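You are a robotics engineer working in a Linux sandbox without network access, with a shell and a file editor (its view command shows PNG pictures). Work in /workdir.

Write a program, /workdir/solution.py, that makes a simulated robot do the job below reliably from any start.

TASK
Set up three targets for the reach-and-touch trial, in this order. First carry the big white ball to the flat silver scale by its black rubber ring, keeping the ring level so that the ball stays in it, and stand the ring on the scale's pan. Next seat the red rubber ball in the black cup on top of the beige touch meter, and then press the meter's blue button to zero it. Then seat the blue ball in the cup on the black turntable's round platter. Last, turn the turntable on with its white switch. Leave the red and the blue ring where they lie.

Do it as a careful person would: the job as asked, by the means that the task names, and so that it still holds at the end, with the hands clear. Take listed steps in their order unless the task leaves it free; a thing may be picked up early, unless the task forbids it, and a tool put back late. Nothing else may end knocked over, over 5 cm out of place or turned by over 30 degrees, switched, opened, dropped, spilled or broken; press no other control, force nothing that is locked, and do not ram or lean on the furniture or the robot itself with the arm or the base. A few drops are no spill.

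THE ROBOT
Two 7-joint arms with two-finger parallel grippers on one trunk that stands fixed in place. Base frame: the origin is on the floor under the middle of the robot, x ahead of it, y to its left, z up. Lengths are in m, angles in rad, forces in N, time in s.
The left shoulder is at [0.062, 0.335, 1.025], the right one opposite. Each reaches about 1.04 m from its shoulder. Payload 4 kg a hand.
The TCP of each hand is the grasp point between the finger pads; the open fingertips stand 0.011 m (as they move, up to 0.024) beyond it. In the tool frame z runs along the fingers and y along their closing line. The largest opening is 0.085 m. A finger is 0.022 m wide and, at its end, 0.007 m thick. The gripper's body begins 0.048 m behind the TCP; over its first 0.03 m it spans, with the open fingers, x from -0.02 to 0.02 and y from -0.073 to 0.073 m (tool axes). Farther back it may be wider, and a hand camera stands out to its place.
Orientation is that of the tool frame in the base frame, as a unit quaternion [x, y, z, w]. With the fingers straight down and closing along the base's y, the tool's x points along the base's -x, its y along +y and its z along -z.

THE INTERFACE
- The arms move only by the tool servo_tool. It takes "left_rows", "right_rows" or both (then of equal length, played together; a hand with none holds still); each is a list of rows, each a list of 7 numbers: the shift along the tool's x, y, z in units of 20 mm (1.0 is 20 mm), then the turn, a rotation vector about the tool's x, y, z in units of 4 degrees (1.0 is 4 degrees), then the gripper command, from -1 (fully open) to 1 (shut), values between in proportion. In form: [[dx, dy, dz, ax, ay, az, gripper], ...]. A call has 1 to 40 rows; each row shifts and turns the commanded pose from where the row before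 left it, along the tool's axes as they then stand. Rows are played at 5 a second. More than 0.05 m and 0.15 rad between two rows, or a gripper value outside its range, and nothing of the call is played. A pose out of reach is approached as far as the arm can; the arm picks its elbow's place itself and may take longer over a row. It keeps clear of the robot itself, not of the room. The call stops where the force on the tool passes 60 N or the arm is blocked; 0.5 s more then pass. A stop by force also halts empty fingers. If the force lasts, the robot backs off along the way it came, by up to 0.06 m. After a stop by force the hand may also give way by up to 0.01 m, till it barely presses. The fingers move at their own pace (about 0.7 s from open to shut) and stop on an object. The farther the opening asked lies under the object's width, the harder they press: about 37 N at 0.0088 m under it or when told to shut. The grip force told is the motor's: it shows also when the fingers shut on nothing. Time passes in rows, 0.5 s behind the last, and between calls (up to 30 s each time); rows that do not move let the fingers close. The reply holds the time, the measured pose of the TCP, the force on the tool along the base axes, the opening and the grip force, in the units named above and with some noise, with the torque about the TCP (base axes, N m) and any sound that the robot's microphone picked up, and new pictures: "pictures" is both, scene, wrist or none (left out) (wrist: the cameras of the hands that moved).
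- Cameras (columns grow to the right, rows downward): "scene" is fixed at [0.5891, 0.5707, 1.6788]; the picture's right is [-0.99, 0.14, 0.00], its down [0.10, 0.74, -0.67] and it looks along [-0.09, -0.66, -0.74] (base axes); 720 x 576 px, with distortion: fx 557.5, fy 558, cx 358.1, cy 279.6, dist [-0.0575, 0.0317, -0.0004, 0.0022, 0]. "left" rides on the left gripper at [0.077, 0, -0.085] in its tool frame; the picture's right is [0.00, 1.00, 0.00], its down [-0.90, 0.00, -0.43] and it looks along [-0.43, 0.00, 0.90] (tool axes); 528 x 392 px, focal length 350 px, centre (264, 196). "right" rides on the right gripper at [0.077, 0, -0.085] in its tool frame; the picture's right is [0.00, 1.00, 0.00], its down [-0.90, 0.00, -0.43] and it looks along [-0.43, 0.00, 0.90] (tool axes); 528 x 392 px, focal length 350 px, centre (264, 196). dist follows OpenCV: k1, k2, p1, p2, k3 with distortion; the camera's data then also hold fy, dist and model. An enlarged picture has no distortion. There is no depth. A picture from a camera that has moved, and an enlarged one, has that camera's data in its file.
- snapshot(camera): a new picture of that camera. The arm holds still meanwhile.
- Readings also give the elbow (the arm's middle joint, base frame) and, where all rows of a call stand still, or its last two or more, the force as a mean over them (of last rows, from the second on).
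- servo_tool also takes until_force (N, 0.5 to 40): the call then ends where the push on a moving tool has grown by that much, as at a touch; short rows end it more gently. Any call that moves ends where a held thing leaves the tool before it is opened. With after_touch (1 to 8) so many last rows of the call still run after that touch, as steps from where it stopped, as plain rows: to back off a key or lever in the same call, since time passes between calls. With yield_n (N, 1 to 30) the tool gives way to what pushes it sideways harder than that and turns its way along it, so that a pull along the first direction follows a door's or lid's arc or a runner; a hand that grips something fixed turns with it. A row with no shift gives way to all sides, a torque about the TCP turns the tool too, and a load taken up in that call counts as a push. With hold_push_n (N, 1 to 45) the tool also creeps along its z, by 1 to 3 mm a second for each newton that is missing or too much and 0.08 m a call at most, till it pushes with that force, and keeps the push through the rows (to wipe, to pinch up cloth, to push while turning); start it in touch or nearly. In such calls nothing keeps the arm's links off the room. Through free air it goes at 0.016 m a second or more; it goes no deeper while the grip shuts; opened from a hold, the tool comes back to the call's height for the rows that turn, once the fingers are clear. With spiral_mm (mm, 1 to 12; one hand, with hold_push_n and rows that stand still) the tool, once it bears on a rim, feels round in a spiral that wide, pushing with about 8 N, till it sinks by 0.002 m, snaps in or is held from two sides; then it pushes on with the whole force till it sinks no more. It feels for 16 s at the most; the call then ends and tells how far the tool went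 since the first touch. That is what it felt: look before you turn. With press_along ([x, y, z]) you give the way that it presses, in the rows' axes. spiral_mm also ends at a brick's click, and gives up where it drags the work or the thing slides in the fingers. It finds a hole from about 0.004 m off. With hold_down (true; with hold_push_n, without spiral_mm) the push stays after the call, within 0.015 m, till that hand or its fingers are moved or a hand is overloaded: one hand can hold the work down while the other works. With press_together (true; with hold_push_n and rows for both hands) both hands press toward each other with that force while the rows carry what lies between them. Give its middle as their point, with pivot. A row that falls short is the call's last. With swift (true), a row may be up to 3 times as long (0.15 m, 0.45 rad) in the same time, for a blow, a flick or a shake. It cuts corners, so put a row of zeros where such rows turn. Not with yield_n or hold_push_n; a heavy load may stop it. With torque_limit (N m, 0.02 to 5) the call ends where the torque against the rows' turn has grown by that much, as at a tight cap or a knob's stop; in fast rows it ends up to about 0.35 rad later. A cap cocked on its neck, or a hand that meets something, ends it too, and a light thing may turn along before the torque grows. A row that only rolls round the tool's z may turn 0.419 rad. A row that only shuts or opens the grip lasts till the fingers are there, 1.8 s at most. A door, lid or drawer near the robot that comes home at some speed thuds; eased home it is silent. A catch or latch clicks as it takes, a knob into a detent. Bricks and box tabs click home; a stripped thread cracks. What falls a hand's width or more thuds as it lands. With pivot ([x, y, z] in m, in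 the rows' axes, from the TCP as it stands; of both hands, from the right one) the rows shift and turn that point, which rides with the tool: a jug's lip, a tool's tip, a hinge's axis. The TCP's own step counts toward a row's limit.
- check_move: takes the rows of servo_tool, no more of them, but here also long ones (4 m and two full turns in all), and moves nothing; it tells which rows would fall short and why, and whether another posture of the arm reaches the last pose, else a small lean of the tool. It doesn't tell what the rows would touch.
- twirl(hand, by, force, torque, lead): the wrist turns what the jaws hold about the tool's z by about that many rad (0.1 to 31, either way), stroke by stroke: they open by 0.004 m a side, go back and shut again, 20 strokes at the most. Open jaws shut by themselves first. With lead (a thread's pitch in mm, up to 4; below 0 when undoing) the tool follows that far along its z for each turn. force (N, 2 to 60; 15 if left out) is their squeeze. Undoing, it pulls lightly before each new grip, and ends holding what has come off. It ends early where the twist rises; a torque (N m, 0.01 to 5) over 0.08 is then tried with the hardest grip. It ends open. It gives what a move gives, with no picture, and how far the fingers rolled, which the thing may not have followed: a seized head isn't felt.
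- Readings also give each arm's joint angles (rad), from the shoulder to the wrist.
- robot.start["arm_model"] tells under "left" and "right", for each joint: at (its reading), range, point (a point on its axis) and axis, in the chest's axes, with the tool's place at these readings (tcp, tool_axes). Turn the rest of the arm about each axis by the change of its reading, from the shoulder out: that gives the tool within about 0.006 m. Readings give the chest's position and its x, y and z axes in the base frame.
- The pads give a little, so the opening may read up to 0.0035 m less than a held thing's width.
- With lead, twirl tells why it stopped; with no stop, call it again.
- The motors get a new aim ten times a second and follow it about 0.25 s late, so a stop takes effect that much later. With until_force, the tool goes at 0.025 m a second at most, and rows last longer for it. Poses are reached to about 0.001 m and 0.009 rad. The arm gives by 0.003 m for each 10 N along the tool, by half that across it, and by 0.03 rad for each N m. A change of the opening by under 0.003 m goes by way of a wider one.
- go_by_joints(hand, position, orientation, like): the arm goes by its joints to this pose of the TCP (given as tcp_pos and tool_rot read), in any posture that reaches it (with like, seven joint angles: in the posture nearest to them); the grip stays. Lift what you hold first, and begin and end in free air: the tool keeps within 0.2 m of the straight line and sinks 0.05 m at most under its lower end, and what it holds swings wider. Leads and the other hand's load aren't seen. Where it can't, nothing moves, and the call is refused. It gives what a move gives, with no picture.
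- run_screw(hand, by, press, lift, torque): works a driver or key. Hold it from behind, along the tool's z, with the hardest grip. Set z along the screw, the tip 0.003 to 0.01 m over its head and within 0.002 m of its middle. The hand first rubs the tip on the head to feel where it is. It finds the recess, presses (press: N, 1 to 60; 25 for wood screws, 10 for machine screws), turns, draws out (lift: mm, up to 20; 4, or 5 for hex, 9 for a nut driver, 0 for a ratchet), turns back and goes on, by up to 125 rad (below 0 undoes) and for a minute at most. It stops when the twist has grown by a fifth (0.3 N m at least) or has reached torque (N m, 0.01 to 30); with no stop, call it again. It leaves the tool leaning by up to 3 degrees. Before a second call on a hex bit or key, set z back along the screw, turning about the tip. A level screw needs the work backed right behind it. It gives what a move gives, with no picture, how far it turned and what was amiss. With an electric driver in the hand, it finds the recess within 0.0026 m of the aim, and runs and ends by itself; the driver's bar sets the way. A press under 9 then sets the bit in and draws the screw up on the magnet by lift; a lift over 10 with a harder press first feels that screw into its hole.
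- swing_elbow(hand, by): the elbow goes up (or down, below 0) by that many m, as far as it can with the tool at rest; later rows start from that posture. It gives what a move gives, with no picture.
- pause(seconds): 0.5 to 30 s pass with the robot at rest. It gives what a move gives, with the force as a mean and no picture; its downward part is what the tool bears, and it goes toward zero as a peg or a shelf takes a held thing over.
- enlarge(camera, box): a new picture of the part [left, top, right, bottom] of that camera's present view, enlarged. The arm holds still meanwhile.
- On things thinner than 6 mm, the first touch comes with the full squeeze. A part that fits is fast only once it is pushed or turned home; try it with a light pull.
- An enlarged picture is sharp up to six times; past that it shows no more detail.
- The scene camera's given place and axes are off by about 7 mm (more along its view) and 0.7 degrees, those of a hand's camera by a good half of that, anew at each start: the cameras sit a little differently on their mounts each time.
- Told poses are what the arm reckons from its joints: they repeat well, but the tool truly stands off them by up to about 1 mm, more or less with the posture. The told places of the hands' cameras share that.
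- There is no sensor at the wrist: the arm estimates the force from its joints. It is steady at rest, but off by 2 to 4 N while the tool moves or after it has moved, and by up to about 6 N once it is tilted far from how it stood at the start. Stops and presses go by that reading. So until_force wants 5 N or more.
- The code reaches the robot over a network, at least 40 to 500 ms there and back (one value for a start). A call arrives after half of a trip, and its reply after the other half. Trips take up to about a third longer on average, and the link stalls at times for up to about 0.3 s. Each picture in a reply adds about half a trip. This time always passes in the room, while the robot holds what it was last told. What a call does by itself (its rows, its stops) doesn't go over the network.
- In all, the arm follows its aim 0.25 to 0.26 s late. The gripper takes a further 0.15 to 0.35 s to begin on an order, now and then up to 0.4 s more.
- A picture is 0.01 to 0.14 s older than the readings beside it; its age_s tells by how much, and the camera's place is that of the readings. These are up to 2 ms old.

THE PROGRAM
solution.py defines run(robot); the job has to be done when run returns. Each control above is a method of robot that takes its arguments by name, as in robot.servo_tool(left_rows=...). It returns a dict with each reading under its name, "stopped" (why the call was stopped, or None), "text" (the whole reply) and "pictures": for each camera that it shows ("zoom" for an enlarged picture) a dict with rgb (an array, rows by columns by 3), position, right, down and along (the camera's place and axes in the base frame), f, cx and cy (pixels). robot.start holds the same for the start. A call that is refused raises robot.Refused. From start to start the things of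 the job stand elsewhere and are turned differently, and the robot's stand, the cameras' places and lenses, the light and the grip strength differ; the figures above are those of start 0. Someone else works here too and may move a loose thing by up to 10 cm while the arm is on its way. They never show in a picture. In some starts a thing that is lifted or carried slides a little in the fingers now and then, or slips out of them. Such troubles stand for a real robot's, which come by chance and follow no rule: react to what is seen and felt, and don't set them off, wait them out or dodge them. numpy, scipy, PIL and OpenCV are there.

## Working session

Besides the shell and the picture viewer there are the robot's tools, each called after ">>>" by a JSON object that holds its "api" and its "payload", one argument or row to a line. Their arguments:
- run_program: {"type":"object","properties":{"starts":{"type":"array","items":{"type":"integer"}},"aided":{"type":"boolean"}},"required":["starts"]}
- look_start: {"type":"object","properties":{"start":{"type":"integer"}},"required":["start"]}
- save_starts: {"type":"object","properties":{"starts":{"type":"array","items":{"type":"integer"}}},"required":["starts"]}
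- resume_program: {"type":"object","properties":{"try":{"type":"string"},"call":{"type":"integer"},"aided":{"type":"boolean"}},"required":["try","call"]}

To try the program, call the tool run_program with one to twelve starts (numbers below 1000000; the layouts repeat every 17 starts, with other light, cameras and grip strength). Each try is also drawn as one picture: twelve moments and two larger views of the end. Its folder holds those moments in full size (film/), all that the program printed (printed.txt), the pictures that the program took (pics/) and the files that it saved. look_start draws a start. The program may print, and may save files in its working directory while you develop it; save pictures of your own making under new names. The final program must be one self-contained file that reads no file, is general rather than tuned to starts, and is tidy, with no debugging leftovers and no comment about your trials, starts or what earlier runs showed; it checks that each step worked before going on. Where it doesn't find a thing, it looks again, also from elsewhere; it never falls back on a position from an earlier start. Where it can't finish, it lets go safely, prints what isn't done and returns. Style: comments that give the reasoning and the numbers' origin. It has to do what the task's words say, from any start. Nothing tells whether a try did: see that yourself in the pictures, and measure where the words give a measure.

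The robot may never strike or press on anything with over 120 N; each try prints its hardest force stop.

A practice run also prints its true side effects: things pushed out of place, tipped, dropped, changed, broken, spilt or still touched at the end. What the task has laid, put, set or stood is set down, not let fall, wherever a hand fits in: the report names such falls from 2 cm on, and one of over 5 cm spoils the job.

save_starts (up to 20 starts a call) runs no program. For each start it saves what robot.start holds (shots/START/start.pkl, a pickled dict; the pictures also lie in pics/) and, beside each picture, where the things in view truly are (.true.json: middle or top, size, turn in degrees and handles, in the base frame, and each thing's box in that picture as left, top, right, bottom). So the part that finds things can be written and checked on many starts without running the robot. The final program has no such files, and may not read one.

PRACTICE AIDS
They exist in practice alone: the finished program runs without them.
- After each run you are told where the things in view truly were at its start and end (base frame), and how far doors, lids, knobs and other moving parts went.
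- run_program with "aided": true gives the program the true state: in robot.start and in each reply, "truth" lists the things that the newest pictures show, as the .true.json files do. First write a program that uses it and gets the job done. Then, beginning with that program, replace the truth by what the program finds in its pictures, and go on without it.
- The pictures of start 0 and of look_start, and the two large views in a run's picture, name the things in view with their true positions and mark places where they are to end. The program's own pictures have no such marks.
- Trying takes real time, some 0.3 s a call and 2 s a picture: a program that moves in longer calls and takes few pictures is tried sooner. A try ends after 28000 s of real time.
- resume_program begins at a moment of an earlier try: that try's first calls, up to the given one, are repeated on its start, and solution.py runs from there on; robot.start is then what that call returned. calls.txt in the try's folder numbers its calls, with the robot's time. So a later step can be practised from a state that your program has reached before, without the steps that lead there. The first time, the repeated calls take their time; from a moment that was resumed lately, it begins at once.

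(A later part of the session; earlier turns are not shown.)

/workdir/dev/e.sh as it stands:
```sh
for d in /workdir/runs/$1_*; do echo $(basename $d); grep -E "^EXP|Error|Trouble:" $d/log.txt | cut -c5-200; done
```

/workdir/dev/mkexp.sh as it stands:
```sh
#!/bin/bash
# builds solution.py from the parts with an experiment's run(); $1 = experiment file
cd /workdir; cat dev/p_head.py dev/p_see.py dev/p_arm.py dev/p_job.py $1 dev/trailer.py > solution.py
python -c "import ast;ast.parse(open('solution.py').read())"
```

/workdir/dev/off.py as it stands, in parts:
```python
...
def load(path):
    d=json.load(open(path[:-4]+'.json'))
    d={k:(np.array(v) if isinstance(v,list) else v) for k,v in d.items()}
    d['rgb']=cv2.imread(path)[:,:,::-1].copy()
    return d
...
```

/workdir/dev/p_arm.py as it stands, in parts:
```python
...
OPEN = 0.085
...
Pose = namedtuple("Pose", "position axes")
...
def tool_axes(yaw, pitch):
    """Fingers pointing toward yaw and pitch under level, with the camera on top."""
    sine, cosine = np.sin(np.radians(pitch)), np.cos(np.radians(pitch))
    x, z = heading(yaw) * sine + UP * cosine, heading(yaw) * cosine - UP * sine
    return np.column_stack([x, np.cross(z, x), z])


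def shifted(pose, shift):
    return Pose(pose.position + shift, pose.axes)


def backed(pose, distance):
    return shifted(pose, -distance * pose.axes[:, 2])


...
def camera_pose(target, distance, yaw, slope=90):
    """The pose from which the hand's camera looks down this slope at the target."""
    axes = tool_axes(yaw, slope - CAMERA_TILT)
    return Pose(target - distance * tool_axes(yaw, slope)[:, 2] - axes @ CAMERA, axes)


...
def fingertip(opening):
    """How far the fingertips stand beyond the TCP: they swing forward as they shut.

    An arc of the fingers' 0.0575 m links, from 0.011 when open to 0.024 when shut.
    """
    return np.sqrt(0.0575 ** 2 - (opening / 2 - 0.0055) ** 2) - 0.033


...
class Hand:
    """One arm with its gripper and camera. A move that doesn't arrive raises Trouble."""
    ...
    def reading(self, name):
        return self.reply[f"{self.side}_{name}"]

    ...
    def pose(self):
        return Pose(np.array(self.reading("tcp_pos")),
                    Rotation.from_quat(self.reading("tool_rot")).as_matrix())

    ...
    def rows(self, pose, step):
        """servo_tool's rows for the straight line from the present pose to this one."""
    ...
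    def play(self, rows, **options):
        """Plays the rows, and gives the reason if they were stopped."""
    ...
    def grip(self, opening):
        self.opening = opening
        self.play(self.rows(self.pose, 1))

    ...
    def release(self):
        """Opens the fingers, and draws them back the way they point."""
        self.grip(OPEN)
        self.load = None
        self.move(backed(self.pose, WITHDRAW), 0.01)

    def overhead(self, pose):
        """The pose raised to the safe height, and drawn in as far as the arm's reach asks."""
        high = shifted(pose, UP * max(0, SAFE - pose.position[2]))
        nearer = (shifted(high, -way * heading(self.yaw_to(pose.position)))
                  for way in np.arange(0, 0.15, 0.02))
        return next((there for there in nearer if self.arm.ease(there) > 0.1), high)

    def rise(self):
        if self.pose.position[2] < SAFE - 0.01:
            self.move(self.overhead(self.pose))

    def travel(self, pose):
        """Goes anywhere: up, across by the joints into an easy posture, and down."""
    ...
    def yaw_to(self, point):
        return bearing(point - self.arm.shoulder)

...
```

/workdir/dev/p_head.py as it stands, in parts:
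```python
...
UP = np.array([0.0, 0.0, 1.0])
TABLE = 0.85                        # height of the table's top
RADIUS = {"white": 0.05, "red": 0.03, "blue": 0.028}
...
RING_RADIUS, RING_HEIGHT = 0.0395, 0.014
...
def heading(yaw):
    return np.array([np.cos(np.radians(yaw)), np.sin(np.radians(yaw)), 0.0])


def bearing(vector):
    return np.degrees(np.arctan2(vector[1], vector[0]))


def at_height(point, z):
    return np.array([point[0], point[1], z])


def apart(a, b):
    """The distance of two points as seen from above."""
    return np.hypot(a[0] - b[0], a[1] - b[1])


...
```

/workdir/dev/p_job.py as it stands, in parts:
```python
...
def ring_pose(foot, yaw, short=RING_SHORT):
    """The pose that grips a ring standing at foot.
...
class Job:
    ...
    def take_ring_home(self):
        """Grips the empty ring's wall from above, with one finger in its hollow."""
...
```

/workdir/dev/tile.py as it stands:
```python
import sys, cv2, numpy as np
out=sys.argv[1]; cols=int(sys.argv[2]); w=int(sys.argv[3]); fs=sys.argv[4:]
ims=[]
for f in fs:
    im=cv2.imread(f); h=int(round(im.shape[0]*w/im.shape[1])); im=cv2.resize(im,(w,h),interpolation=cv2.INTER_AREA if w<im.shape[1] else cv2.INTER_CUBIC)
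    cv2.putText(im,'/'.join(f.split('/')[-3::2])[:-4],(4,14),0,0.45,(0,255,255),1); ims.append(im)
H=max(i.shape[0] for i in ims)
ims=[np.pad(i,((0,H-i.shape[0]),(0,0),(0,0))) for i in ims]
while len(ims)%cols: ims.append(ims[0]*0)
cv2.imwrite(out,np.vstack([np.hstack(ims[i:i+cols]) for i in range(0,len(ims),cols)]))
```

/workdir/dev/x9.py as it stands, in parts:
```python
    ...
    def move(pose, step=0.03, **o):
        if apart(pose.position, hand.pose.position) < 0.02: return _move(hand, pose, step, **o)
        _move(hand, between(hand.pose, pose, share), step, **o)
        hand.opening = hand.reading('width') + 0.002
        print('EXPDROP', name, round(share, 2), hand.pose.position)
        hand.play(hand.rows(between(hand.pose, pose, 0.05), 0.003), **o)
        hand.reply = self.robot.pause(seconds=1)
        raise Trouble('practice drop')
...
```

View /workdir/runs/050_start220/film.png

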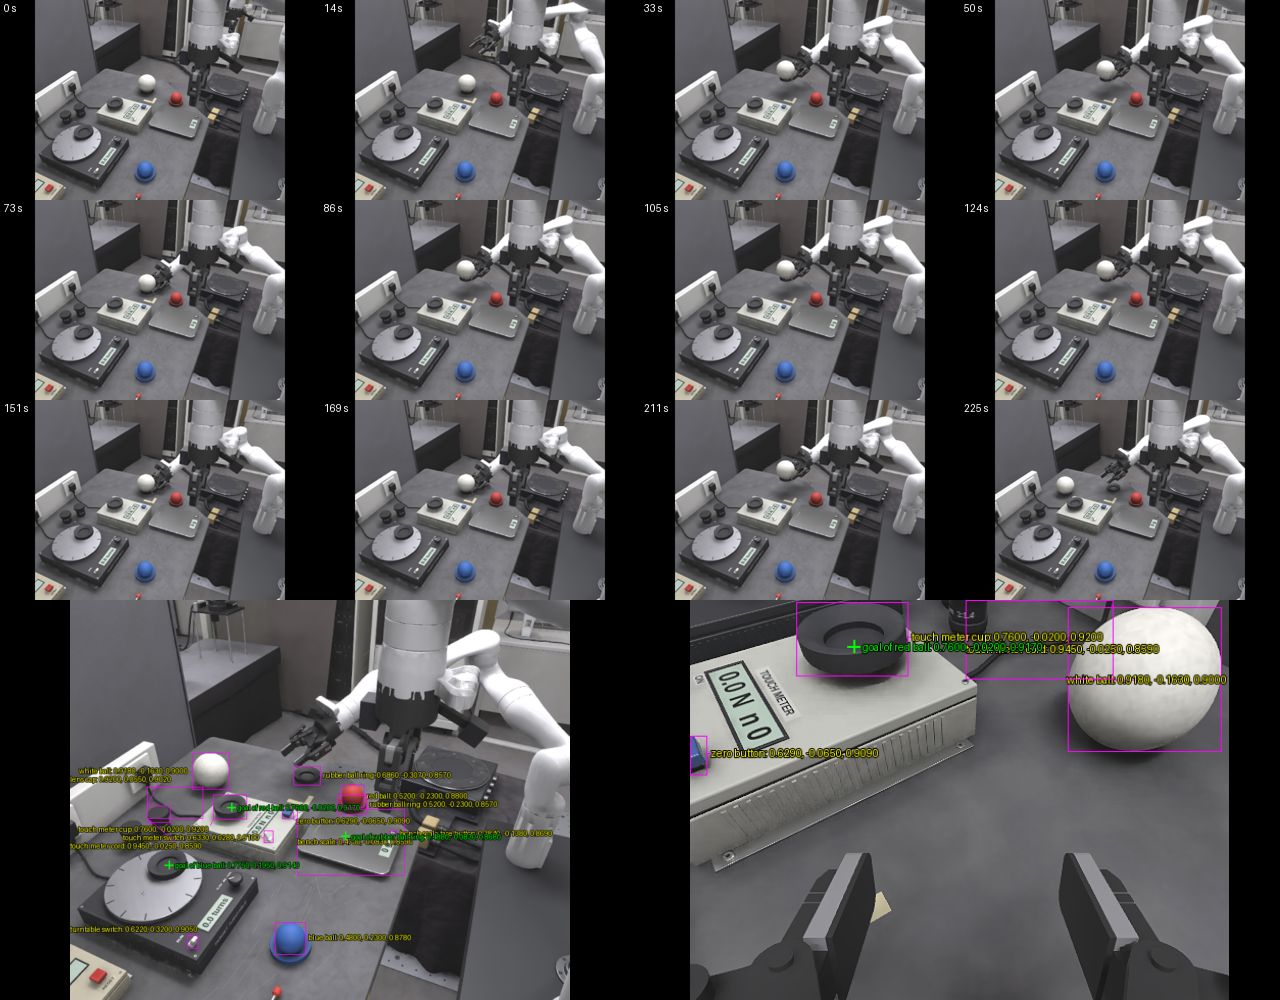

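```bash
cd /workdir; grep -l "held thing left\|lost its load" runs/0[0-3]*/log.txt runs/0[0-3]*/printed.txt 2>/dev/null | sed 's/\/[a-z]*.txt//' | sort -u | while read d; do f=$d/log.txt; [ -f $f ] || f=$d/printed.txt; echo "== $d"; grep -B2 -m2 "held thing left\|lost its load" $f | sed 's/ q\[.*//' | cut -c1-150; done 2>/dev/null | head -150
```

```text
== runs/003_start11
right grip 1 w 0.057 gf 23.6 F [-2.6, -2.1, 10.9]
{'name': 'white ball', 'centre': [0.725, -0.254, 0.904], 'size': [0.1, 0.1, 0.1], 'yaw': -106.0, 'tilt': 22, 'foot_top_z': [0.836, 0.973]} {'name': 'r
STOP stopped in row 4 (right hand): the held thing left the tool; the commanded pose is now the measured one
== runs/004_start11
   in ring fwd,side,up [0. 0. 0.] tilt 0 ball rel [0. 0. 0.] w 0.0851 gf 0.0 F [0.4, 0.7, 0.6] err [-0.2  0.1  0. ]
   shut ring fwd,side,up [0.7 0.7 0. ] tilt 0 ball rel [1.4 0.  2. ] w 0.0721 gf 4.2 F [0.5, 1.0, 2.9] err [-0.2  0.2  0.9]
STOP stopped in row 4 (right hand): the held thing left the tool; the commanded pose 
== runs/007_start15
     q [-1.096, 1.295, -1.073, 1.501, 0.063, 1.312, 2.11] elbow [0.2372, -0.6919, 1.1451] gf 0.1
right grip -0.65 w 0.0751 gf 2.8 F [-5.6, -10.5, 0.5]
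STOP stopped in row 27 (right hand): the held thing left the tool; the commanded pose
--
MOVED white ball [ 0.673 -0.318  0.902] [ 0.718 -0.301  0.902] 49.0
   > stops so far: 4, the hardest at 66 N
   > stopped in row 27 (right hand): the held thing left the tool; the commanded pose is now the measured one
== runs/010_start101
CARRY z 0.9297070107468124
  27 servo r t67.7 p[0.6981, -0.2859, 0.9286] w0.0704 g0.1 F[0.9, 0.7, -1.3]
     > stopped in row 4 (right hand): the held thing left the tool; the commanded pose is now the measured one
      truth white ball [ 0.712 -0.266  0.924] -> [ 0.865 -0.163  0.9  ]
Trying to stand the white ball's ring on the scale: the right hand was stopped: stopped in row 4 (right hand): the held thing left the tool; the comma
== runs/011_start101
  3 pause r t66.6 p[0.6982, -0.2854, 0.8868] w0.0745 g10.2 F[0.8, -0.1, -0.4]
  4 servo r t68.4 p[0.6982, -0.2858, 0.8966] w0.0704 g0.0 F[1.6, 0.5, -0.1]
     > stopped in row 1 (right hand): the held thing left the tool; the commanded pose is now the measured one
== runs/012_start101
   T {'name': 'white ball', 'centre': [0.712, -0.267, 0.925], 'size': [0.1, 0.1, 0.1], 'yaw': -90.0, 'tilt': 2, 'foot_top_z': [0.873, 0.976]}
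  13 servo r t68.6 p[0.698, -0.2854, 0.9069] w0.0 g21.1 F[0.9, -0.1, -0.7]
     > stopped in row 2 (right hand): the held thing left the tool; the commanded pose is now the measured one
== runs/015_start101
      truth white ball [ 0.706 -0.274  0.904] -> [ 0.827 -0.158  0.9  ]
  73 servo r t194.2 p[0.6925, -0.2927, 0.9295] w0.0704 g0.1 F[1.2, 0.4, 1.1]
     > stopped in row 1 (right hand): the held thing left the tool; the commanded pose is now the measured one
      truth white ball [ 0.827 -0.158  0.9  ] -> [ 0.838 -0.161  0.9  ]
Trying to stand the white ball's ring on the scale: the right hand was stopped: stopped in row 1 (right hand): the held thing left the tool; the comma
== runs/016_start123
CARRY z 0.9297070107468124
  37 servo r t88.2 p[0.6968, -0.3368, 0.9185] w0.0701 g0.1 F[0.9, 3.4, -3.2]
     > stopped in row 7 (right hand): the held thing left the tool; the commanded pose is now the measured one
      truth white ball [ 0.712 -0.315  0.905] -> [ 0.73  -0.292  0.914]
Trying to stand the white ball's ring on the scale: the right hand was stopped: stopped in row 7 (right hand): the held thing left the tool; the comma
== runs/017_start123
CARRY z 0.9653883162471633
  40 servo r t159.6 p[0.7167, -0.2913, 0.9595] w0.0768 g0.1 F[0.5, 0.8, -0.6]
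     > stopped in row 2 (right hand): the held thing left the tool; the commanded pose is now the measured one
Trying to stand the white ball's ring on the scale: the right hand was stopped: stopped in row 2 (right hand): the held thing left the tool; the comma
== runs/018_start123
CARRY z 0.9641109030229383
  40 servo r t164.4 p[0.7168, -0.2896, 0.9593] w0.0772 g0.0 F[0.9, 1.1, -0.5]
     > stopped in row 2 (right hand): the held thing left the tool; the commanded pose is now the measured one
Trying to stand the white ball's ring on the scale: the right hand was stopped: stopped in row 2 (right hand): the held thing left the tool; the comma
== runs/020_start200
Done: find the things
Trying to stand the white ball's ring on the scale: the right hand was stopped: stopped in row 8 (right hand): the held thing left the tool; the comma
Trying to stand the white ball's ring on the scale: the right hand was stopped: stopped in row 4 (right hand): the held thing left the tool; the comma
== runs/022_start200
CARRY z 0.9633993351026081
  46 servo r t176.1 p[0.6962, -0.17, 0.9438] w0.0752 g0.1 F[-1.2, 0.5, 0.5]
     > stopped in row 4 (right hand): the held thing left the tool; the commanded pose is now the measured one
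      truth white ball [ 0.708 -0.166  0.9  ] -> [ 0.711 -0.166  0.9  ]
Trying to stand the white ball's ring on the scale: the right hand was stopped: stopped in row 4 (right hand): the held thing left the tool; the comma
== runs/023_start200
X shut ball [ 0.703 -0.145  0.9  ] [64.0, 155] in tool [37.1 -1.   3.7] 0.084 6.3
  48 servo r t150.3 p[0.7049, -0.16, 0.8766] w0.0817 g0.4 F[2.8, 0.4, -2.2]
     > stopped in row 3 (right hand): the held thing left the tool; the commanded pose is now the measured one
      truth white ball [ 0.703 -0.145  0.9  ] -> [ 0.703 -0.144  0.912]
X the right hand was stopped: stopped in row 3 (right hand): the held thing left the tool; the commanded pose is now the measured one
== runs/027_start134
    rubber ball ring [0.43, 0.18, 0.857]
  4 servo r t98.1 p[0.5405, -0.2346, 0.9339] w0.0621 g0.2 F[0.4, 0.1, -0.5]
     > stopped in row 1 (right hand): the held thing left the tool; the commanded pose is now the measured one
== runs/030_start134
      truth white ball [ 0.794 -0.202  0.9  ] -> [ 0.794 -0.202  0.93 ]
  65 servo r t227.5 p[0.7662, -0.2152, 0.9634] w0.0776 g0.1 F[-1.3, -0.8, 0.2]
     > stopped in row 2 (right hand): the held thing left the tool; the commanded pose is now the measured one
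      truth white ball [ 0.794 -0.202  0.93 ] -> [ 0.805 -0.221  0.9  ]
Trying to stand the white ball's ring on the scale: the right hand was stopped: stopped in row 2 (right hand): the held thing left the tool; the comma
== runs/031_start200
  22 servo r t184.0 p[0.6966, -0.1692, 0.9334] w0.0857 g11.6 F[-1.3, 1.0, 4.1]
  23 servo r t185.4 p[0.6957, -0.1692, 0.9382] w0.0813 g0.5 F[0.4, -0.1, 1.0]
     > stopped in row 3 (right hand): the held thing left the tool; the commanded pose is now the measured one
--
  49 servo r t210.4 p[0.7021, -0.1683, 0.9329] w0.0861 g11.9 F[-1.2, -1.4, 4.6]
  50 servo r t211.9 p[0.7011, -0.1688, 0.9391] w0.0813 g0.0 F[-0.7, -0.3, -0.3]
     > stopped in row 3 (right hand): the held thing left the tool; the commanded pose is now the measured one
== runs/033_start138
      truth white ball [ 0.662 -0.368  0.905] -> [ 0.662 -0.368  0.983]
  39 servo r t101.1 p[0.5793, -0.2914, 0.9454] w0.0624 g0.1 F[-2.0, 2.4, -2.0]
     > stopped in row 7 (right hand): the held thing left the tool; the commanded pose is now the measured one
      truth white ball [ 0.662 -0.368  0.983] -> [ 0.658 -0.263  0.9  ]
Trying to stand the white ball's ring on the scale: the right hand was stopped: stopped in row 7 (right hand): the held thing left the tool; the comma
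== runs/034_start148
CARRY z 0.9447070107468124
  40 servo r t94.0 p[0.7489, -0.2856, 0.9447] w0.062 g0.0 F[-2.3, 1.6, -1.8]
     > stopped in row 8 (right hand): the held thing left the tool; the commanded pose is now the measured one
      truth white ball [ 0.764 -0.266  0.906] -> [ 0.914 -0.162  0.9  ]
Trying to stand the white ball's ring on the scale: the right hand was stopped: stopped in row 8 (right hand): the held thing left the tool; the comma
== runs/034_start150
CARRY z 0.9862689126638476
  76 servo r t139.7 p[0.5383, -0.1756, 0.9561] w0.0775 g0.0 F[0.0, 0.8, -3.6]
     > stopped in row 4 (right hand): the held thing left the tool; the commanded pose is now the measured one
Trying to stand the white ball's ring on the scale: the right hand was stopped: stopped in row 4 (right hand): the held thing left the tool; the comma
== runs/034_start152
CARRY z 1.019276074839607
  90 servo r t187.5 p[0.487, 0.1477, 0.9502] w0.0777 g0.0 F[0.6, -0.5, 1.5]
     > stopped in row 4 (right hand): the held thing left the tool; the commanded pose is now the measured one
Trying to stand the white ball's ring on the scale: the right hand was stopped: stopped in row 4 (right hand): the held thing left the tool; the comma
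== runs/035_start220
Done: find the things
Trying to stand the white ball's ring on the scale: the right hand was stopped: stopped in row 1 (right hand): the held thing left the tool; the comma
== runs/035_start221
Done: find the things
Trying to stand the white ball's ring on the scale: the right hand was stopped: stopped in row 7 (right hand): the held thing left the tool; the comma
Trying to stand the white ball's ring on the scale: the right hand was stopped: stopped in row 7 (right hand): the held thing left the tool; the comma
== runs/035_start222
Done: find the things
Trying to stand the white ball's ring on the scale: the right hand was stopped: stopped in row 9 (right hand): the held thing left the tool; the comma
Trying to stand the white ball's ring on the scale: the right hand was stopped: stopped in row 4 (right hand): the held thing left the tool; the comma
== runs/036_start220
EXP 100.2 0.9207 0.0756 37.0 [array([44.7, -0.3,  4.1]), array([-1.3,  0.3, 21.7])]
  21 servo r t103.0 p[0.6986, -0.2856, 0.9299] w0.0623 g0.1 F[-1.7, 2.5, 2.9]
     > stopped in row 1 (right hand): the held thing left the tool; the commanded pose is now the measured one
--
  23 snapshot scene
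EXP 103.0 0.9299 0.0623 0.1 [array([ 54.3,  40.6, 178.9]), array([-69.4,   1.7,  24.1])]
EXP stopped in row 1 (right hand): the held thing left the tool; the commanded pose is now the measured one
```

```bash
cd /workdir; cat dev/x9.py dev/brief.sh; cat runs/035_start222/printed.txt; cat runs/035_start221/printed.txt; head -c 1500 runs/035_start222/calls.txt
```

```text
# practice only: lets each load go once on its way, to exercise the recovery
_carry, _move = Job.carry, Hand.move
DROPPED = set()
def carry(self, hand, goal, **options):
    name = hand.load.name
    if name in DROPPED or name == 'ring': return _carry(self, hand, goal, **options)
    DROPPED.add(name)
    rng = np.random.default_rng(int(abs(self.robot.start['left_tcp_pos'][0]) * 1e4) + len(DROPPED))
    share = rng.uniform(0.3, 1.0) if name == 'white' else rng.uniform(0.1, 0.8)
    def move(pose, step=0.03, **o):
        if apart(pose.position, hand.pose.position) < 0.02: return _move(hand, pose, step, **o)
        _move(hand, between(hand.pose, pose, share), step, **o)
        hand.opening = hand.reading('width') + 0.002
        print('EXPDROP', name, round(share, 2), hand.pose.position)
        hand.play(hand.rows(between(hand.pose, pose, 0.05), 0.003), **o)
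        hand.reply = self.robot.pause(seconds=1)
        raise Trouble('practice drop')
    hand.move = move
    try: _carry(self, hand, goal, **options)
    finally: del hand.move
Job.carry = carry
#!/bin/bash
# the gist of a run's logs
for d in /workdir/runs/$1_*; do echo "== $(basename $d)"; grep -E "^(EXPDROP|Trying|Not done|Done: (stand|seat|switch)|The |WALL|RINGS|Traceback)|truth" $d/log.txt | grep -vE "truth" | sed 's/Trying to [^:]*:/T:/; s/; the commanded.*//; s/array//g' | cut -c1-130; done
Done: find the things
Trying to stand the white ball's ring on the scale: the right hand was stopped: stopped in row 9 (right hand): the held thing left the tool; the commanded pose is now the measured one
Trying to stand the white ball's ring on the scale: the right hand was stopped: stopped in row 4 (right hand): the held thing left the tool; the commanded pose is now the measured one
Trying to stand the white ball's ring on the scale: the right hand was stopped: stopped in row 4 (right hand): the held thing left the tool; the commanded pose is now the measured one
Trying to stand the white ball's ring on the scale: the fingers get no hold on the white ball
Trying to stand the white ball's ring on the scale: the fingers get no hold on the white ball
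Trying to stand the white ball's ring on the scale: the right hand was stopped: stopped in row 4 (right hand): the held thing left the tool; the commanded pose is now the measured one
Not done: stand the white ball's ring on the scale; seat the red ball on the meter; zero the meter; seat the blue ball on the turntable; switch the turntable on
Done: find the things
Trying to stand the white ball's ring on the scale: the right hand was stopped: stopped in row 7 (right hand): the held thing left the tool; the commanded pose is now the measured one
Trying to stand the white ball's ring on the scale: the right hand was stopped: stopped in row 7 (right hand): the held thing left the tool; the commanded pose is now the measured one
Done: stand the white ball's ring on the scale
Done: seat the red ball on the meter
Done: zero the meter
Done: seat the blue ball on the turntable
Done: switch the turntable on
1 10.3 s go_by_joints
2 10.6 s snapshot
3 21.3 s go_by_joints
4 21.6 s snapshot
5 26.6 s go_by_joints
6 26.9 s snapshot
7 33.0 s go_by_joints
8 34.2 s servo_tool
9 34.5 s snapshot
10 37.2 s servo_tool
11 37.5 s snapshot
12 41.5 s go_by_joints
13 42.9 s servo_tool
14 43.1 s snapshot
15 46.1 s servo_tool
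16 46.4 s snapshot
17 48.7 s servo_tool
18 52.8 s go_by_joints
19 53.8 s servo_tool
20 54.1 s snapshot
21 56.9 s servo_tool
22 57.2 s snapshot
23 59.3 s servo_tool
24 65.0 s go_by_joints
25 65.3 s snapshot
26 73.4 s servo_tool
27 81.2 s go_by_joints
28 81.5 s snapshot
29 84.1 s servo_tool
30 84.4 s snapshot
31 88.4 s servo_tool
32 91.5 s servo_tool
33 92.5 s servo_tool
34 92.8 s snapshot
35 94.9 s servo_tool
36 95.9 s servo_tool
37 97.5 s servo_tool
38 98.6 s servo_tool
39 102.2 s servo_tool
40 103.8 s servo_tool
41 105.6 s servo_tool
42 107.2 s servo_tool
43 112.4 s go_by_joints
44 117.4 s go_by_joints
45 118.4 s servo_tool
46 118.7 s snapshot
47 120.1 s servo_tool
48 122.7 s go_by_joints
49 123.7 s servo_tool
50 124.0 s snapshot
51 125.4 s servo_tool
52 128.0 s go_by_joints
53 128.3 s snapshot
54 131.2 s go_by_joints
55 132.2 s servo_tool
56 133.3 s servo_tool
57 134.3 s servo_tool
58 134.6 s snapshot
59 136.2 s servo_tool
60 139.3 s go_by_joints
61 140.5 s servo_tool
62 140.8 s snapshot
63 142.4 s servo_tool
64 144.3 s go_by_joints
65 146.3 s servo_tool
66 147.9 s servo_tool
67 150.5 s servo_tool
68 152.6 s servo_tool
69 153.8 s servo_tool
70 155.2 s servo_tool
71 156.2 s se
```

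```bash
cd /workdir; python dev/tile.py dev/v.png 2 720 shots/6/pics/*scene.png shots/2/pics/*scene.png shots/10/pics/*scene.png shots/13/pics/*scene.png; python - <<'EOF'
import json,glob
names={}
for f in glob.glob('shots/1/**/*.true.json',recursive=True):
    d=json.load(open(f)); d=d if isinstance(d,list) else d.get('things',d)
    for t in d: names[t['name']]=(t.get('centre',t.get('top')),t.get('size'))
for k,v in names.items(): print(k,v)
EOF
```

```text
rubber ball ring ([0.48, 0.23, 0.857], [0.079, 0.079, 0.014])
bench scale pan ([0.488, 0.068, 0.868], [0.146, 0.14])
red ball ([0.52, -0.23, 0.88], [0.06, 0.06, 0.06])
touch meter seat ([0.76, -0.02, 0.917], [0.048, 0.048])
zero button ([0.629, -0.065, 0.909], None)
blue ball ([0.48, 0.23, 0.878], [0.056, 0.056, 0.056])
turntable cup ([0.775, 0.195, 0.914], [0.048, 0.048])
turntable switch ([0.622, 0.32, 0.905], None)
bench scale ([0.47, 0.068, 0.859], [0.17, 0.22, 0.018])
speed dial ([0.628, 0.17, 0.91], None)
bench scale tare button ([0.384, 0.013, 0.869], None)
touch meter switch ([0.633, 0.028, 0.91], None)
turntable platter ([0.775, 0.232, 0.906], None)
```

View /workdir/dev/v.png

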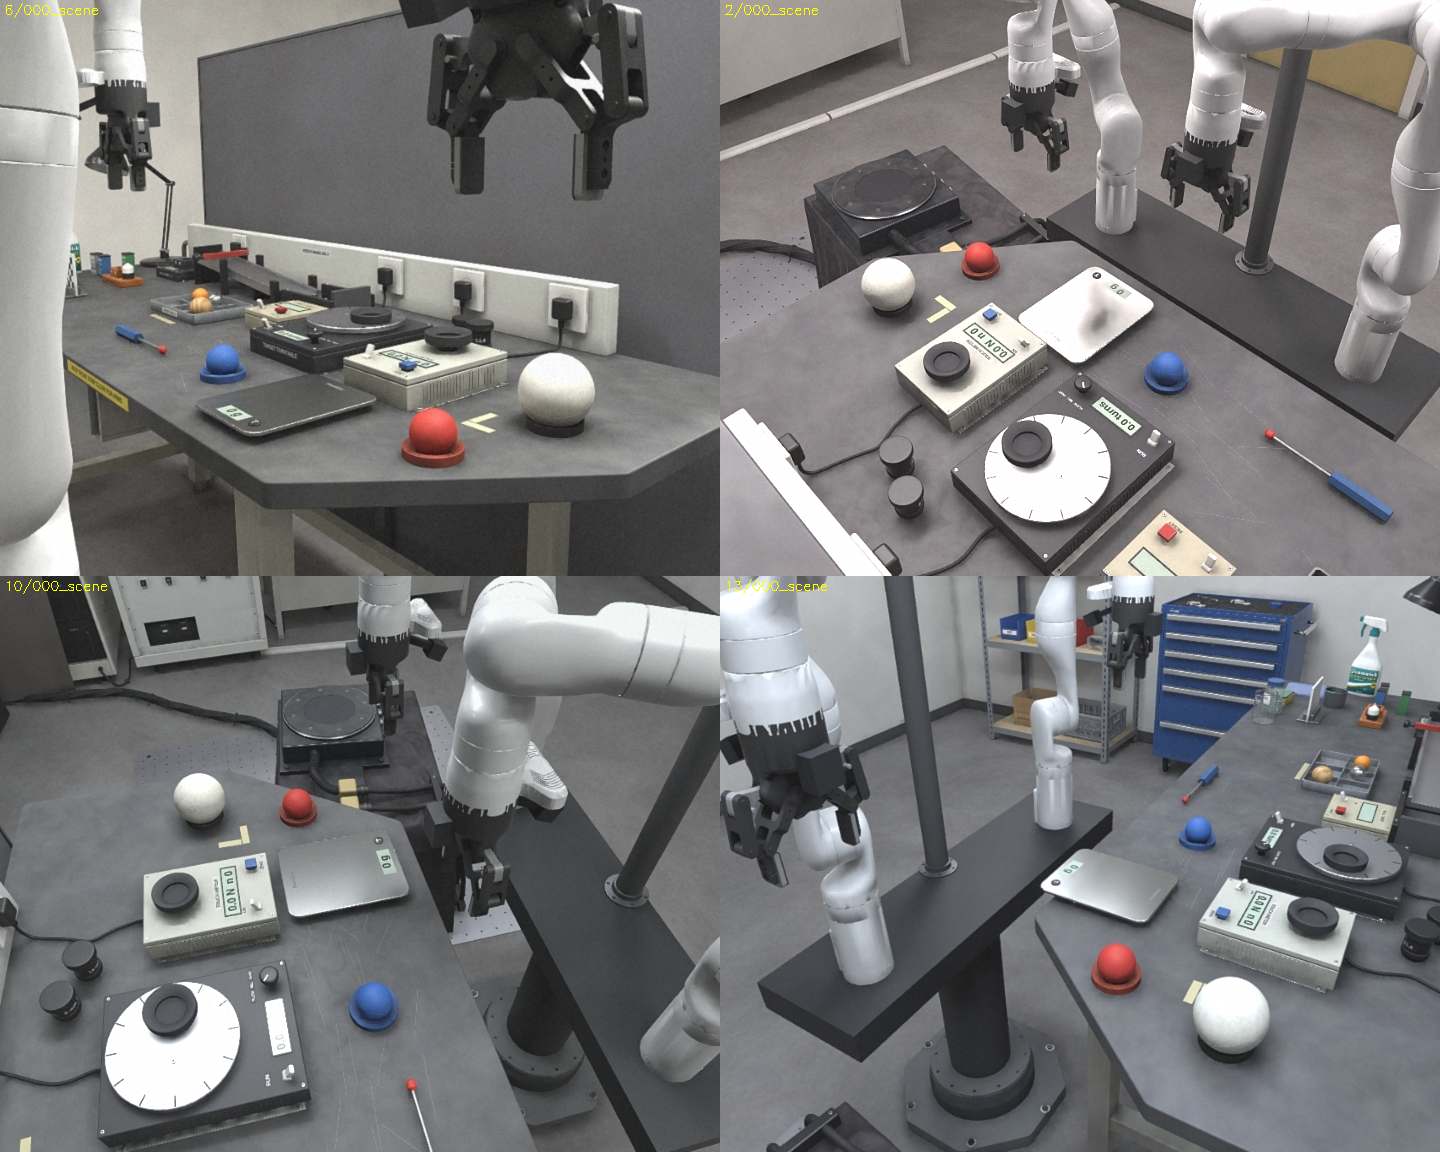

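```bash
cd /workdir; cat > dev/x21.py <<'EOF'

def run(robot):
    h = Hand(robot, "right")
    def ball():
        T = robot.snapshot(camera='right')['truth']
        return next((np.array(t['centre']) for t in T if t['name'] == 'white ball'), None)
    def tell():
        b = ball()
        if b is None: return 'gone'
        return f"w{1000 * h.reading('width'):.1f} {h.reading('grasp_force'):.0f}N Fz{h.reading('contact_force')[2]:.0f} {(1000 * (b - h.pose.position) @ h.pose.axes).round(0).astype(int)} z{1000 * b[2] - 900:.0f}"
    def pinch(b, pitch, over):
        axes = tool_axes(h.yaw_to(b), pitch)
        x = 0.011 * np.clip((90 - pitch) / 20, 0, 1)
        return Pose(b + over * UP + x * axes[:, 0] - fingertip(OPEN) * axes[:, 2], axes)
    h.travel(camera_pose(np.array([0.7, -0.3, 0.88]), 0.3, 0))
    b = ball(); spot = at_height(b + [0.06, 0.1, 0], 0.9)
    for k, (pitch, press) in enumerate(CASES):
        b = ball() if b is None else b
        if k == 0: h.travel(pinch(b, pitch, 0.06))
        else: h.move(pinch(b, pitch, 0.06))
        b = ball()
        h.move(pinch(b, pitch, 0.029), 0.01, within=0.0007)
        h.play(h.rows(pinch(b, pitch, 0.0262 - press), 0.001))
        out = ['on ' + tell()]
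        h.grip(0.077); out.append('shut ' + tell())
        p0 = h.pose
        s = h.play(h.rows(shifted(p0, 0.03 * UP), 0.01))
        r = h.rows(shifted(h.pose, np.array([-0.1, 0, 0])), 0.02)
        s = s or h.play(r + [[0] * 6 + r[0][6:]] * 20 + [[-v for v in row[:6]] + row[6:] for row in r])
        out.append(('LEFT ' if s else 'held ') + tell())
        if not s:
            bb = ball()
            h.move(shifted(h.pose, at_height(spot, bb[2]) - bb), 0.02)
            h.move(shifted(h.pose, (0.902 - bb[2]) * UP), 0.005)
        h.grip(OPEN); h.move(shifted(h.pose, 0.04 * UP), 0.01)
        out.append('off ' + tell())
        print('EXP', pitch, press, ' | '.join(out))
        b = ball()
        if b is None or b[2] > 0.92: return
CASES = [(72, 0.003), (50, 0.001), (50, 0.002), (50, 0.003), (35, 0.002), (35, 0.003), (85, 0.002), (85, 0.003), (50, 0.004), (72, 0.004), (50, 0.005), (50, 0.006)]
EOF
dev/mkexp.sh dev/x21.py
```

```text
(no output)
```

>>> {"api": "run_program", "payload": {
  "starts": [2,5],
  "aided": true
}}

```text
start 2: the program ran to its end; ended at 138 s after 93 calls; force stops 0; side effects: white ball was pushed out of place; white ball is still touched; picture: runs/052_start2/film.png
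truly, at the start (base frame, m): rubber ball ring middle [0.66, -0.37, 0.857], turned -90.0 degrees; bench scale pan top [0.438, -0.075, 0.868], turned -90.0 degrees; red ball middle [0.47, -0.33, 0.88], turned -90.0 degrees; touch meter seat top [0.71, -0.12, 0.917], turned -90.0 degrees; zero button middle [0.579, -0.165, 0.909], slid to -0.0 (shut 0.0, open 0.004); blue ball middle [0.43, 0.13, 0.878], turned -90.0 degrees; turntable cup top [0.725, 0.095, 0.914], turned -90.0 degrees; turntable switch middle [0.572, 0.22, 0.905], turned to -25.0 degrees (shut -25.0, open 25.0); bench scale tare button middle [0.334, -0.13, 0.869], slid to -0.0 (shut 0.0, open 0.002); rubber ball ring middle [0.47, -0.33, 0.857], turned -90.0 degrees; bench scale middle [0.42, -0.075, 0.859], turned -90.0 degrees; rubber ball ring middle [0.43, 0.13, 0.857], turned -90.0 degrees; touch meter switch middle [0.583, -0.072, 0.91], turned to 25.0 degrees (shut -25.0, open 25.0); speed dial middle [0.578, 0.07, 0.91], turned to -50.0 degrees (shut -50.0, open 50.0); white ball middle [0.66, -0.37, 0.902], turned -90.0 degrees; touch meter cup middle [0.71, -0.12, 0.92], slid to 0.0 (shut -0.001, open 0.006)
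truly, at the end (base frame, m): rubber ball ring middle [0.66, -0.37, 0.857], turned -90.0 degrees; bench scale pan top [0.438, -0.075, 0.868], turned -90.0 degrees; red ball middle [0.47, -0.33, 0.88], turned -90.0 degrees; touch meter seat top [0.71, -0.12, 0.917], turned -90.0 degrees; zero button middle [0.579, -0.165, 0.909], slid to -0.0 (shut 0.0, open 0.004); blue ball middle [0.43, 0.13, 0.878], turned -90.0 degrees; turntable cup top [0.725, 0.095, 0.914], turned -90.0 degrees; turntable switch middle [0.572, 0.22, 0.905], turned to -25.0 degrees (shut -25.0, open 25.0); white ball middle [0.721, -0.27, 0.9], turned -90.0 degrees; touch meter cup middle [0.71, -0.12, 0.92], slid to 0.0 (shut -0.001, open 0.006); touch meter switch middle [0.583, -0.072, 0.91], turned to 25.0 degrees (shut -25.0, open 25.0); touch meter cord middle [0.895, -0.125, 0.859]; rubber ball ring middle [0.47, -0.33, 0.857], turned -90.0 degrees; lens cap middle [0.87, -0.045, 0.902], turned -88.0 degrees; camera lens middle [0.87, -0.045, 0.877], turned -88.0 degrees; touch meter plug middle [0.998, -0.14, 0.93], turned -90.0 degrees
truly, parts that move: zero button slides from 0 (shut) to 4 (open) mm: -0 at the start, -0 to -0 on the way, -0 at the end; turntable switch turns from -25 (shut) to 25 (open) degrees: -25 at the start, -25 to -25 on the way, -25 at the end; bench scale tare button slides from 0 (shut) to 2 (open) mm: -0 at the start, -0 to -0 on the way, -0 at the end; touch meter switch turns from -25 (shut) to 25 (open) degrees: 25 at the start, 25 to 25 on the way, 25 at the end; speed dial turns from -50 (shut) to 50 (open) degrees: -50 at the start, -50 to -50 on the way, -50 at the end; touch meter cup slides from -1 (shut) to 6 (open) mm: 0 at the start, 0 to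 0 on the way, 0 at the end
Traceback (most recent call last):
  File "solution.py", line 1399, in run
    try: _run(Spy())
         ~~~~^^^^^^^
  File "solution.py", line 1356, in run
    h.move(shifted(h.pose, (0.902 - bb[2]) * UP), 0.005)
    ~~~~~~^^^^^^^^^^^^^^^^^^^^^^^^^^^^^^^^^^^^^^^^^^^^^^
  File "solution.py", line 612, in move
    raise Trouble(f"the {self.side} hand stays {miss:.3f} m off its aim")
<run_path>.Trouble: the right hand stays 0.004 m off its aim

start 5: the program ran to its end; ended at 197 s after 174 calls; force stops 0; side effects: none; picture: runs/052_start5/film.png
truly, at the start (base frame, m): rubber ball ring middle [0.66, -0.27, 0.857], turned -90.0 degrees; bench scale pan top [0.438, 0.086, 0.868], turned -90.0 degrees; red ball middle [0.47, -0.23, 0.88], turned -90.0 degrees; touch meter seat top [0.71, -0.02, 0.917], turned -90.0 degrees; zero button middle [0.579, -0.065, 0.909], slid to -0.0 (shut 0.0, open 0.004); blue ball middle [0.43, 0.23, 0.878], turned -90.0 degrees; turntable cup top [0.725, 0.195, 0.914], turned -90.0 degrees; turntable switch middle [0.572, 0.32, 0.905], turned to -25.0 degrees (shut -25.0, open 25.0); rubber ball ring middle [0.47, -0.23, 0.857], turned -90.0 degrees; touch meter switch middle [0.583, 0.028, 0.91], turned to 25.0 degrees (shut -25.0, open 25.0); bench scale tare button middle [0.334, 0.031, 0.869], slid to -0.0 (shut 0.0, open 0.002); bench scale middle [0.42, 0.086, 0.859], turned -90.0 degrees; white ball middle [0.66, -0.27, 0.902], turned -90.0 degrees; rubber ball ring middle [0.43, 0.23, 0.857], turned -90.0 degrees; speed dial middle [0.578, 0.17, 0.91], turned to -50.0 degrees (shut -50.0, open 50.0); touch meter cup middle [0.71, -0.02, 0.92], slid to 0.0 (shut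 -0.001, open 0.006)
truly, at the end (base frame, m): rubber ball ring middle [0.663, -0.266, 0.857], turned -89.0 degrees; bench scale pan top [0.438, 0.086, 0.868], turned -90.0 degrees; red ball middle [0.47, -0.23, 0.88], turned -90.0 degrees; touch meter seat top [0.71, -0.02, 0.917], turned -90.0 degrees; zero button middle [0.579, -0.065, 0.909], slid to -0.0 (shut 0.0, open 0.004); blue ball middle [0.43, 0.23, 0.878], turned -90.0 degrees; turntable cup top [0.725, 0.195, 0.914], turned -90.0 degrees; turntable switch middle [0.572, 0.32, 0.905], turned to -25.0 degrees (shut -25.0, open 25.0); white ball middle [0.663, -0.266, 0.902], turned -90.0 degrees; rubber ball ring middle [0.47, -0.23, 0.857], turned -90.0 degrees; touch meter cup middle [0.71, -0.02, 0.92], slid to 0.0 (shut -0.001, open 0.006); touch meter switch middle [0.583, 0.028, 0.91], turned to 25.0 degrees (shut -25.0, open 25.0); bench scale tare button middle [0.334, 0.031, 0.869], slid to -0.0 (shut 0.0, open 0.002); bench scale middle [0.42, 0.086, 0.859], turned -90.0 degrees; rubber ball ring middle [0.43, 0.23, 0.857], turned -90.0 degrees; touch meter cord middle [0.895, -0.025, 0.859]
truly, parts that move: zero button slides from 0 (shut) to 4 (open) mm: -0 at the start, -0 to -0 on the way, -0 at the end; turntable switch turns from -25 (shut) to 25 (open) degrees: -25 at the start, -25 to -25 on the way, -25 at the end; touch meter switch turns from -25 (shut) to 25 (open) degrees: 25 at the start, 25 to 25 on the way, 25 at the end; bench scale tare button slides from 0 (shut) to 2 (open) mm: -0 at the start, -0 to -0 on the way, -0 at the end; speed dial turns from -50 (shut) to 50 (open) degrees: -50 at the start, -50 to -50 on the way, -50 at the end; touch meter cup slides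 from -1 (shut) to 6 (open) mm: 0 at the start, 0 to 0 on the way, 0 at the end
```

```bash
cd /workdir; sed -i 's/cut -c5-200/cut -c5-260/' dev/e.sh; dev/e.sh 052
```

```text
052_start2
72 0.003 on w85.6 1N Fz6 [-18   0  34] z2 | shut w85.6 27N Fz5 [-17   0  34] z2 | held w85.6 27N Fz1 [-18   0  34] z31 | off w85.3 0N Fz-0 [-31   1  74] z0
50 0.001 on w85.3 0N Fz3 [-27   0  30] z0 | shut w84.9 18N Fz3 [-26   0  31] z0 | held w84.3 18N Fz2 [-27  -1  31] z29 | off w85.3 0N Fz2 [-54   0  63] z0
50 0.002 on w85.3 0N Fz5 [-27   0  30] z0 | shut w84.9 18N Fz4 [-27  -1  30] z0 | held w84.3 18N Fz2 [-27   0  30] z29 | off w85.3 0N Fz0 [-54   0  63] z0
50 0.003 on w85.6 0N Fz4 [-27   0  29] z0 | shut w85.6 27N Fz5 [-26   0  29] z0 | held w85.6 27N Fz2 [-26   1  29] z29 | off w85.3 0N Fz2 [-54   0  62] z0
_path>.Trouble: the right hand stays 0.004 m off its aim
052_start5
72 0.003 on w85.7 1N Fz4 [-17   0  34] z3 | shut w85.7 24N Fz4 [-17   0  34] z3 | LEFT w77.5 0N Fz1 [-21  -1  45] z2 | off w85.3 0N Fz1 [-33   0  83] z2
50 0.001 on w85.7 1N Fz1 [-27   0  29] z3 | shut w85.3 23N Fz1 [-27   0  29] z3 | LEFT w75.1 0N Fz0 [-35   1  41] z2 | off w85.3 0N Fz1 [-60   0  71] z2
50 0.002 on w85.3 0N Fz3 [-27   0  29] z3 | shut w85.7 24N Fz3 [-27   0  31] z2 | LEFT w75.1 0N Fz2 [-35   0  41] z2 | off w85.3 0N Fz-0 [-60   1  73] z2
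50 0.003 on w85.7 1N Fz4 [-27  -1  30] z2 | shut w85.7 24N Fz3 [-27   0  30] z2 | LEFT w75.1 0N Fz-0 [-34  -1  38] z2 | off w85.3 0N Fz0 [-59   0  69] z2
35 0.002 on w85.7 0N Fz3 [-32   0  25] z2 | shut w85.7 24N Fz5 [-32   0  25] z2 | LEFT w67.7 0N Fz1 [-45  -1  34] z2 | off w85.3 0N Fz-0 [-78   0  57] z2
35 0.003 on w85.7 0N Fz3 [-32   0  25] z2 | shut w85.7 24N Fz4 [-32   0  25] z2 | LEFT w75.1 0N Fz1 [-40   0  32] z2 | off w84.7 0N Fz1 [-73   0  55] z2
85 0.002 on w85.3 1N Fz2 [-5  0 36] z2 | shut w85.7 25N Fz4 [-5  0 36] z2 | LEFT w77.5 0N Fz1 [-6  1 50] z2 | off w85.3 0N Fz1 [-10   1  90] z2
85 0.003 on w85.7 0N Fz2 [-5  0 36] z2 | shut w85.7 23N Fz3 [-5  0 36] z2 | LEFT w75.1 0N Fz1 [-5 -1 47] z2 | off w85.3 0N Fz2 [-9  0 88] z2
50 0.004 on w85.7 0N Fz4 [-27  -1  30] z2 | shut w85.7 24N Fz5 [-27  -1  30] z2 | LEFT w68.7 2N Fz4 [-37   0  41] z2 | off w85.3 0N Fz1 [-61   0  72] z2
72 0.004 on w86.0 0N Fz5 [-17   0  35] z2 | shut w86.0 24N Fz7 [-17   0  35] z2 | LEFT w75.1 0N Fz2 [-19   0  47] z2 | off w85.3 0N Fz2 [-31   0  84] z2
50 0.005 on w86.0 0N Fz7 [-27   0  30] z2 | shut w86.0 25N Fz6 [-27   0  30] z2 | LEFT w75.1 0N Fz2 [-34   1  40] z2 | off w85.3 0N Fz1 [-59   1  70] z2
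50 0.006 on w86.0 0N Fz8 [-27   0  29] z2 | shut w86.0 24N Fz9 [-27  -1  29] z2 | LEFT w75.1 0N Fz0 [-34   0  39] z2 | off w85.3 0N Fz0 [-59   0  70] z2
```

```bash
cd /workdir; cat > dev/x22.py <<'EOF'

ROLL_OPENING = 0.05
def roll_pose(foot, yaw, away, pitch, deep):
    radius = RADIUS["white"]
    reach = np.sqrt(radius ** 2 - (ROLL_OPENING / 2) ** 2)
    steepest = np.arccos(1 - RING_HEIGHT / radius)
    slope = min(steepest, np.arcsin(np.clip((away - RING_RADIUS) / radius, 0, 1)))
    ball = foot - away * heading(yaw) + (RING_HEIGHT + radius * np.cos(slope)) * UP
    behind = max(0, deep - reach * (steepest - slope))
    axes = tool_axes(yaw, pitch)
    return Pose(ball - axes @ [0.011 + reach, 0, fingertip(ROLL_OPENING) - behind], axes)

def run(robot):
    h = Hand(robot, "right")
    last = [np.array([0.68, -0.3, 0.857])]
    def state():
        T = robot.snapshot(camera='right')['truth']
        b = next((np.array(t['centre']) for t in T if t['name'] == 'white ball'), None)
        c = [np.array(t['centre']) for t in T if t['name'] == 'rubber ball ring' and t['centre'][0] > 0.58]
        if c: last[0] = c[0]
        return last[0], b
    h.travel(camera_pose(np.array([0.7, -0.3, 0.88]), 0.35, 0))
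    c, b = state(); home = at_height(c, TABLE)
    for pitch, deep in CASES:
        # out of the ring, toward +y
        foot = at_height(c, TABLE)
        h.travel(h.overhead(roll_pose(foot, 80, 0.02, 72, 0)))
        h.grip(ROLL_OPENING)
        p = shifted(roll_pose(foot, 80, 0.02, 72, 0), -0.025 * UP)
        h.move(p); h.move(shifted(p, 0.02 * heading(80)), 0.01)
        h.move(shifted(p, 0.055 * heading(80) + 0.04 * UP), 0.005)
        h.move(shifted(p, 0.07 * heading(80) + 0.04 * UP), 0.005)
        h.travel(camera_pose(np.array([0.7, -0.3, 0.88]), 0.35, 0))
        c, b = state(); print('EXP out', c, b, round(apart(c, b), 3))
        if apart(c, b) < 0.02: return
        # the ring beside the ball
        job = Job(robot); job.right = h; job.known = {'white': b}
        job.floor_under = lambda p: (None, TABLE); job.find_ring = lambda: True
        job.ring = at_height(c, TABLE)
        job.ring_home = at_height(b, TABLE) + 0.105 * heading(-40)
        job.take_ring_home(); h.rise()
        c, b = state(); foot = at_height(c, TABLE); yaw = bearing(c - b); away = apart(c, b)
        start = roll_pose(foot, yaw, away + 0.012, pitch, deep)
        h.travel(h.overhead(start)); h.grip(ROLL_OPENING); h.move(start, until_force=15)
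        for a in (0.07, 0.064, 0.056, 0.048, 0.04, 0.03, 0.02):
            h.play(h.rows(roll_pose(foot + 0.004 * heading(yaw), yaw, a + 0.004, pitch, deep), 0.004))
            c2, b2 = state()
            print('EXP', pitch, deep, a, 'ring', (1000 * (c2 - foot) @ heading(yaw)).round(), 'ball', (1000 * (b2 - c2) @ np.array([heading(yaw), heading(yaw + 90), UP]).T).round(), h.reading('contact_force'))
        h.move(backed(h.pose, 0.05)); h.grip(OPEN)
        c, b = state(); print('EXP end', c, b)
        if apart(c, b) > 0.02: return
        # ring and ball back home
        p = ring_pose(at_height(c, TABLE), 55)
        h.travel(h.overhead(backed(p, 0.045))); h.move(backed(p, 0.045)); h.move(p, 0.008, within=0.0007); h.grip(0.07); h.grip(0.062)
        h.move(shifted(h.pose, 0.006 * UP)); h.move(shifted(ring_pose(home, 55), 0.006 * UP), 0.015); h.move(ring_pose(home, 55)); h.release()
        c, b = state()
CASES = [(72, 0.026), (62, 0.018), (80, 0.028)]
EOF
dev/mkexp.sh dev/x22.py
```

```text
(no output)
```

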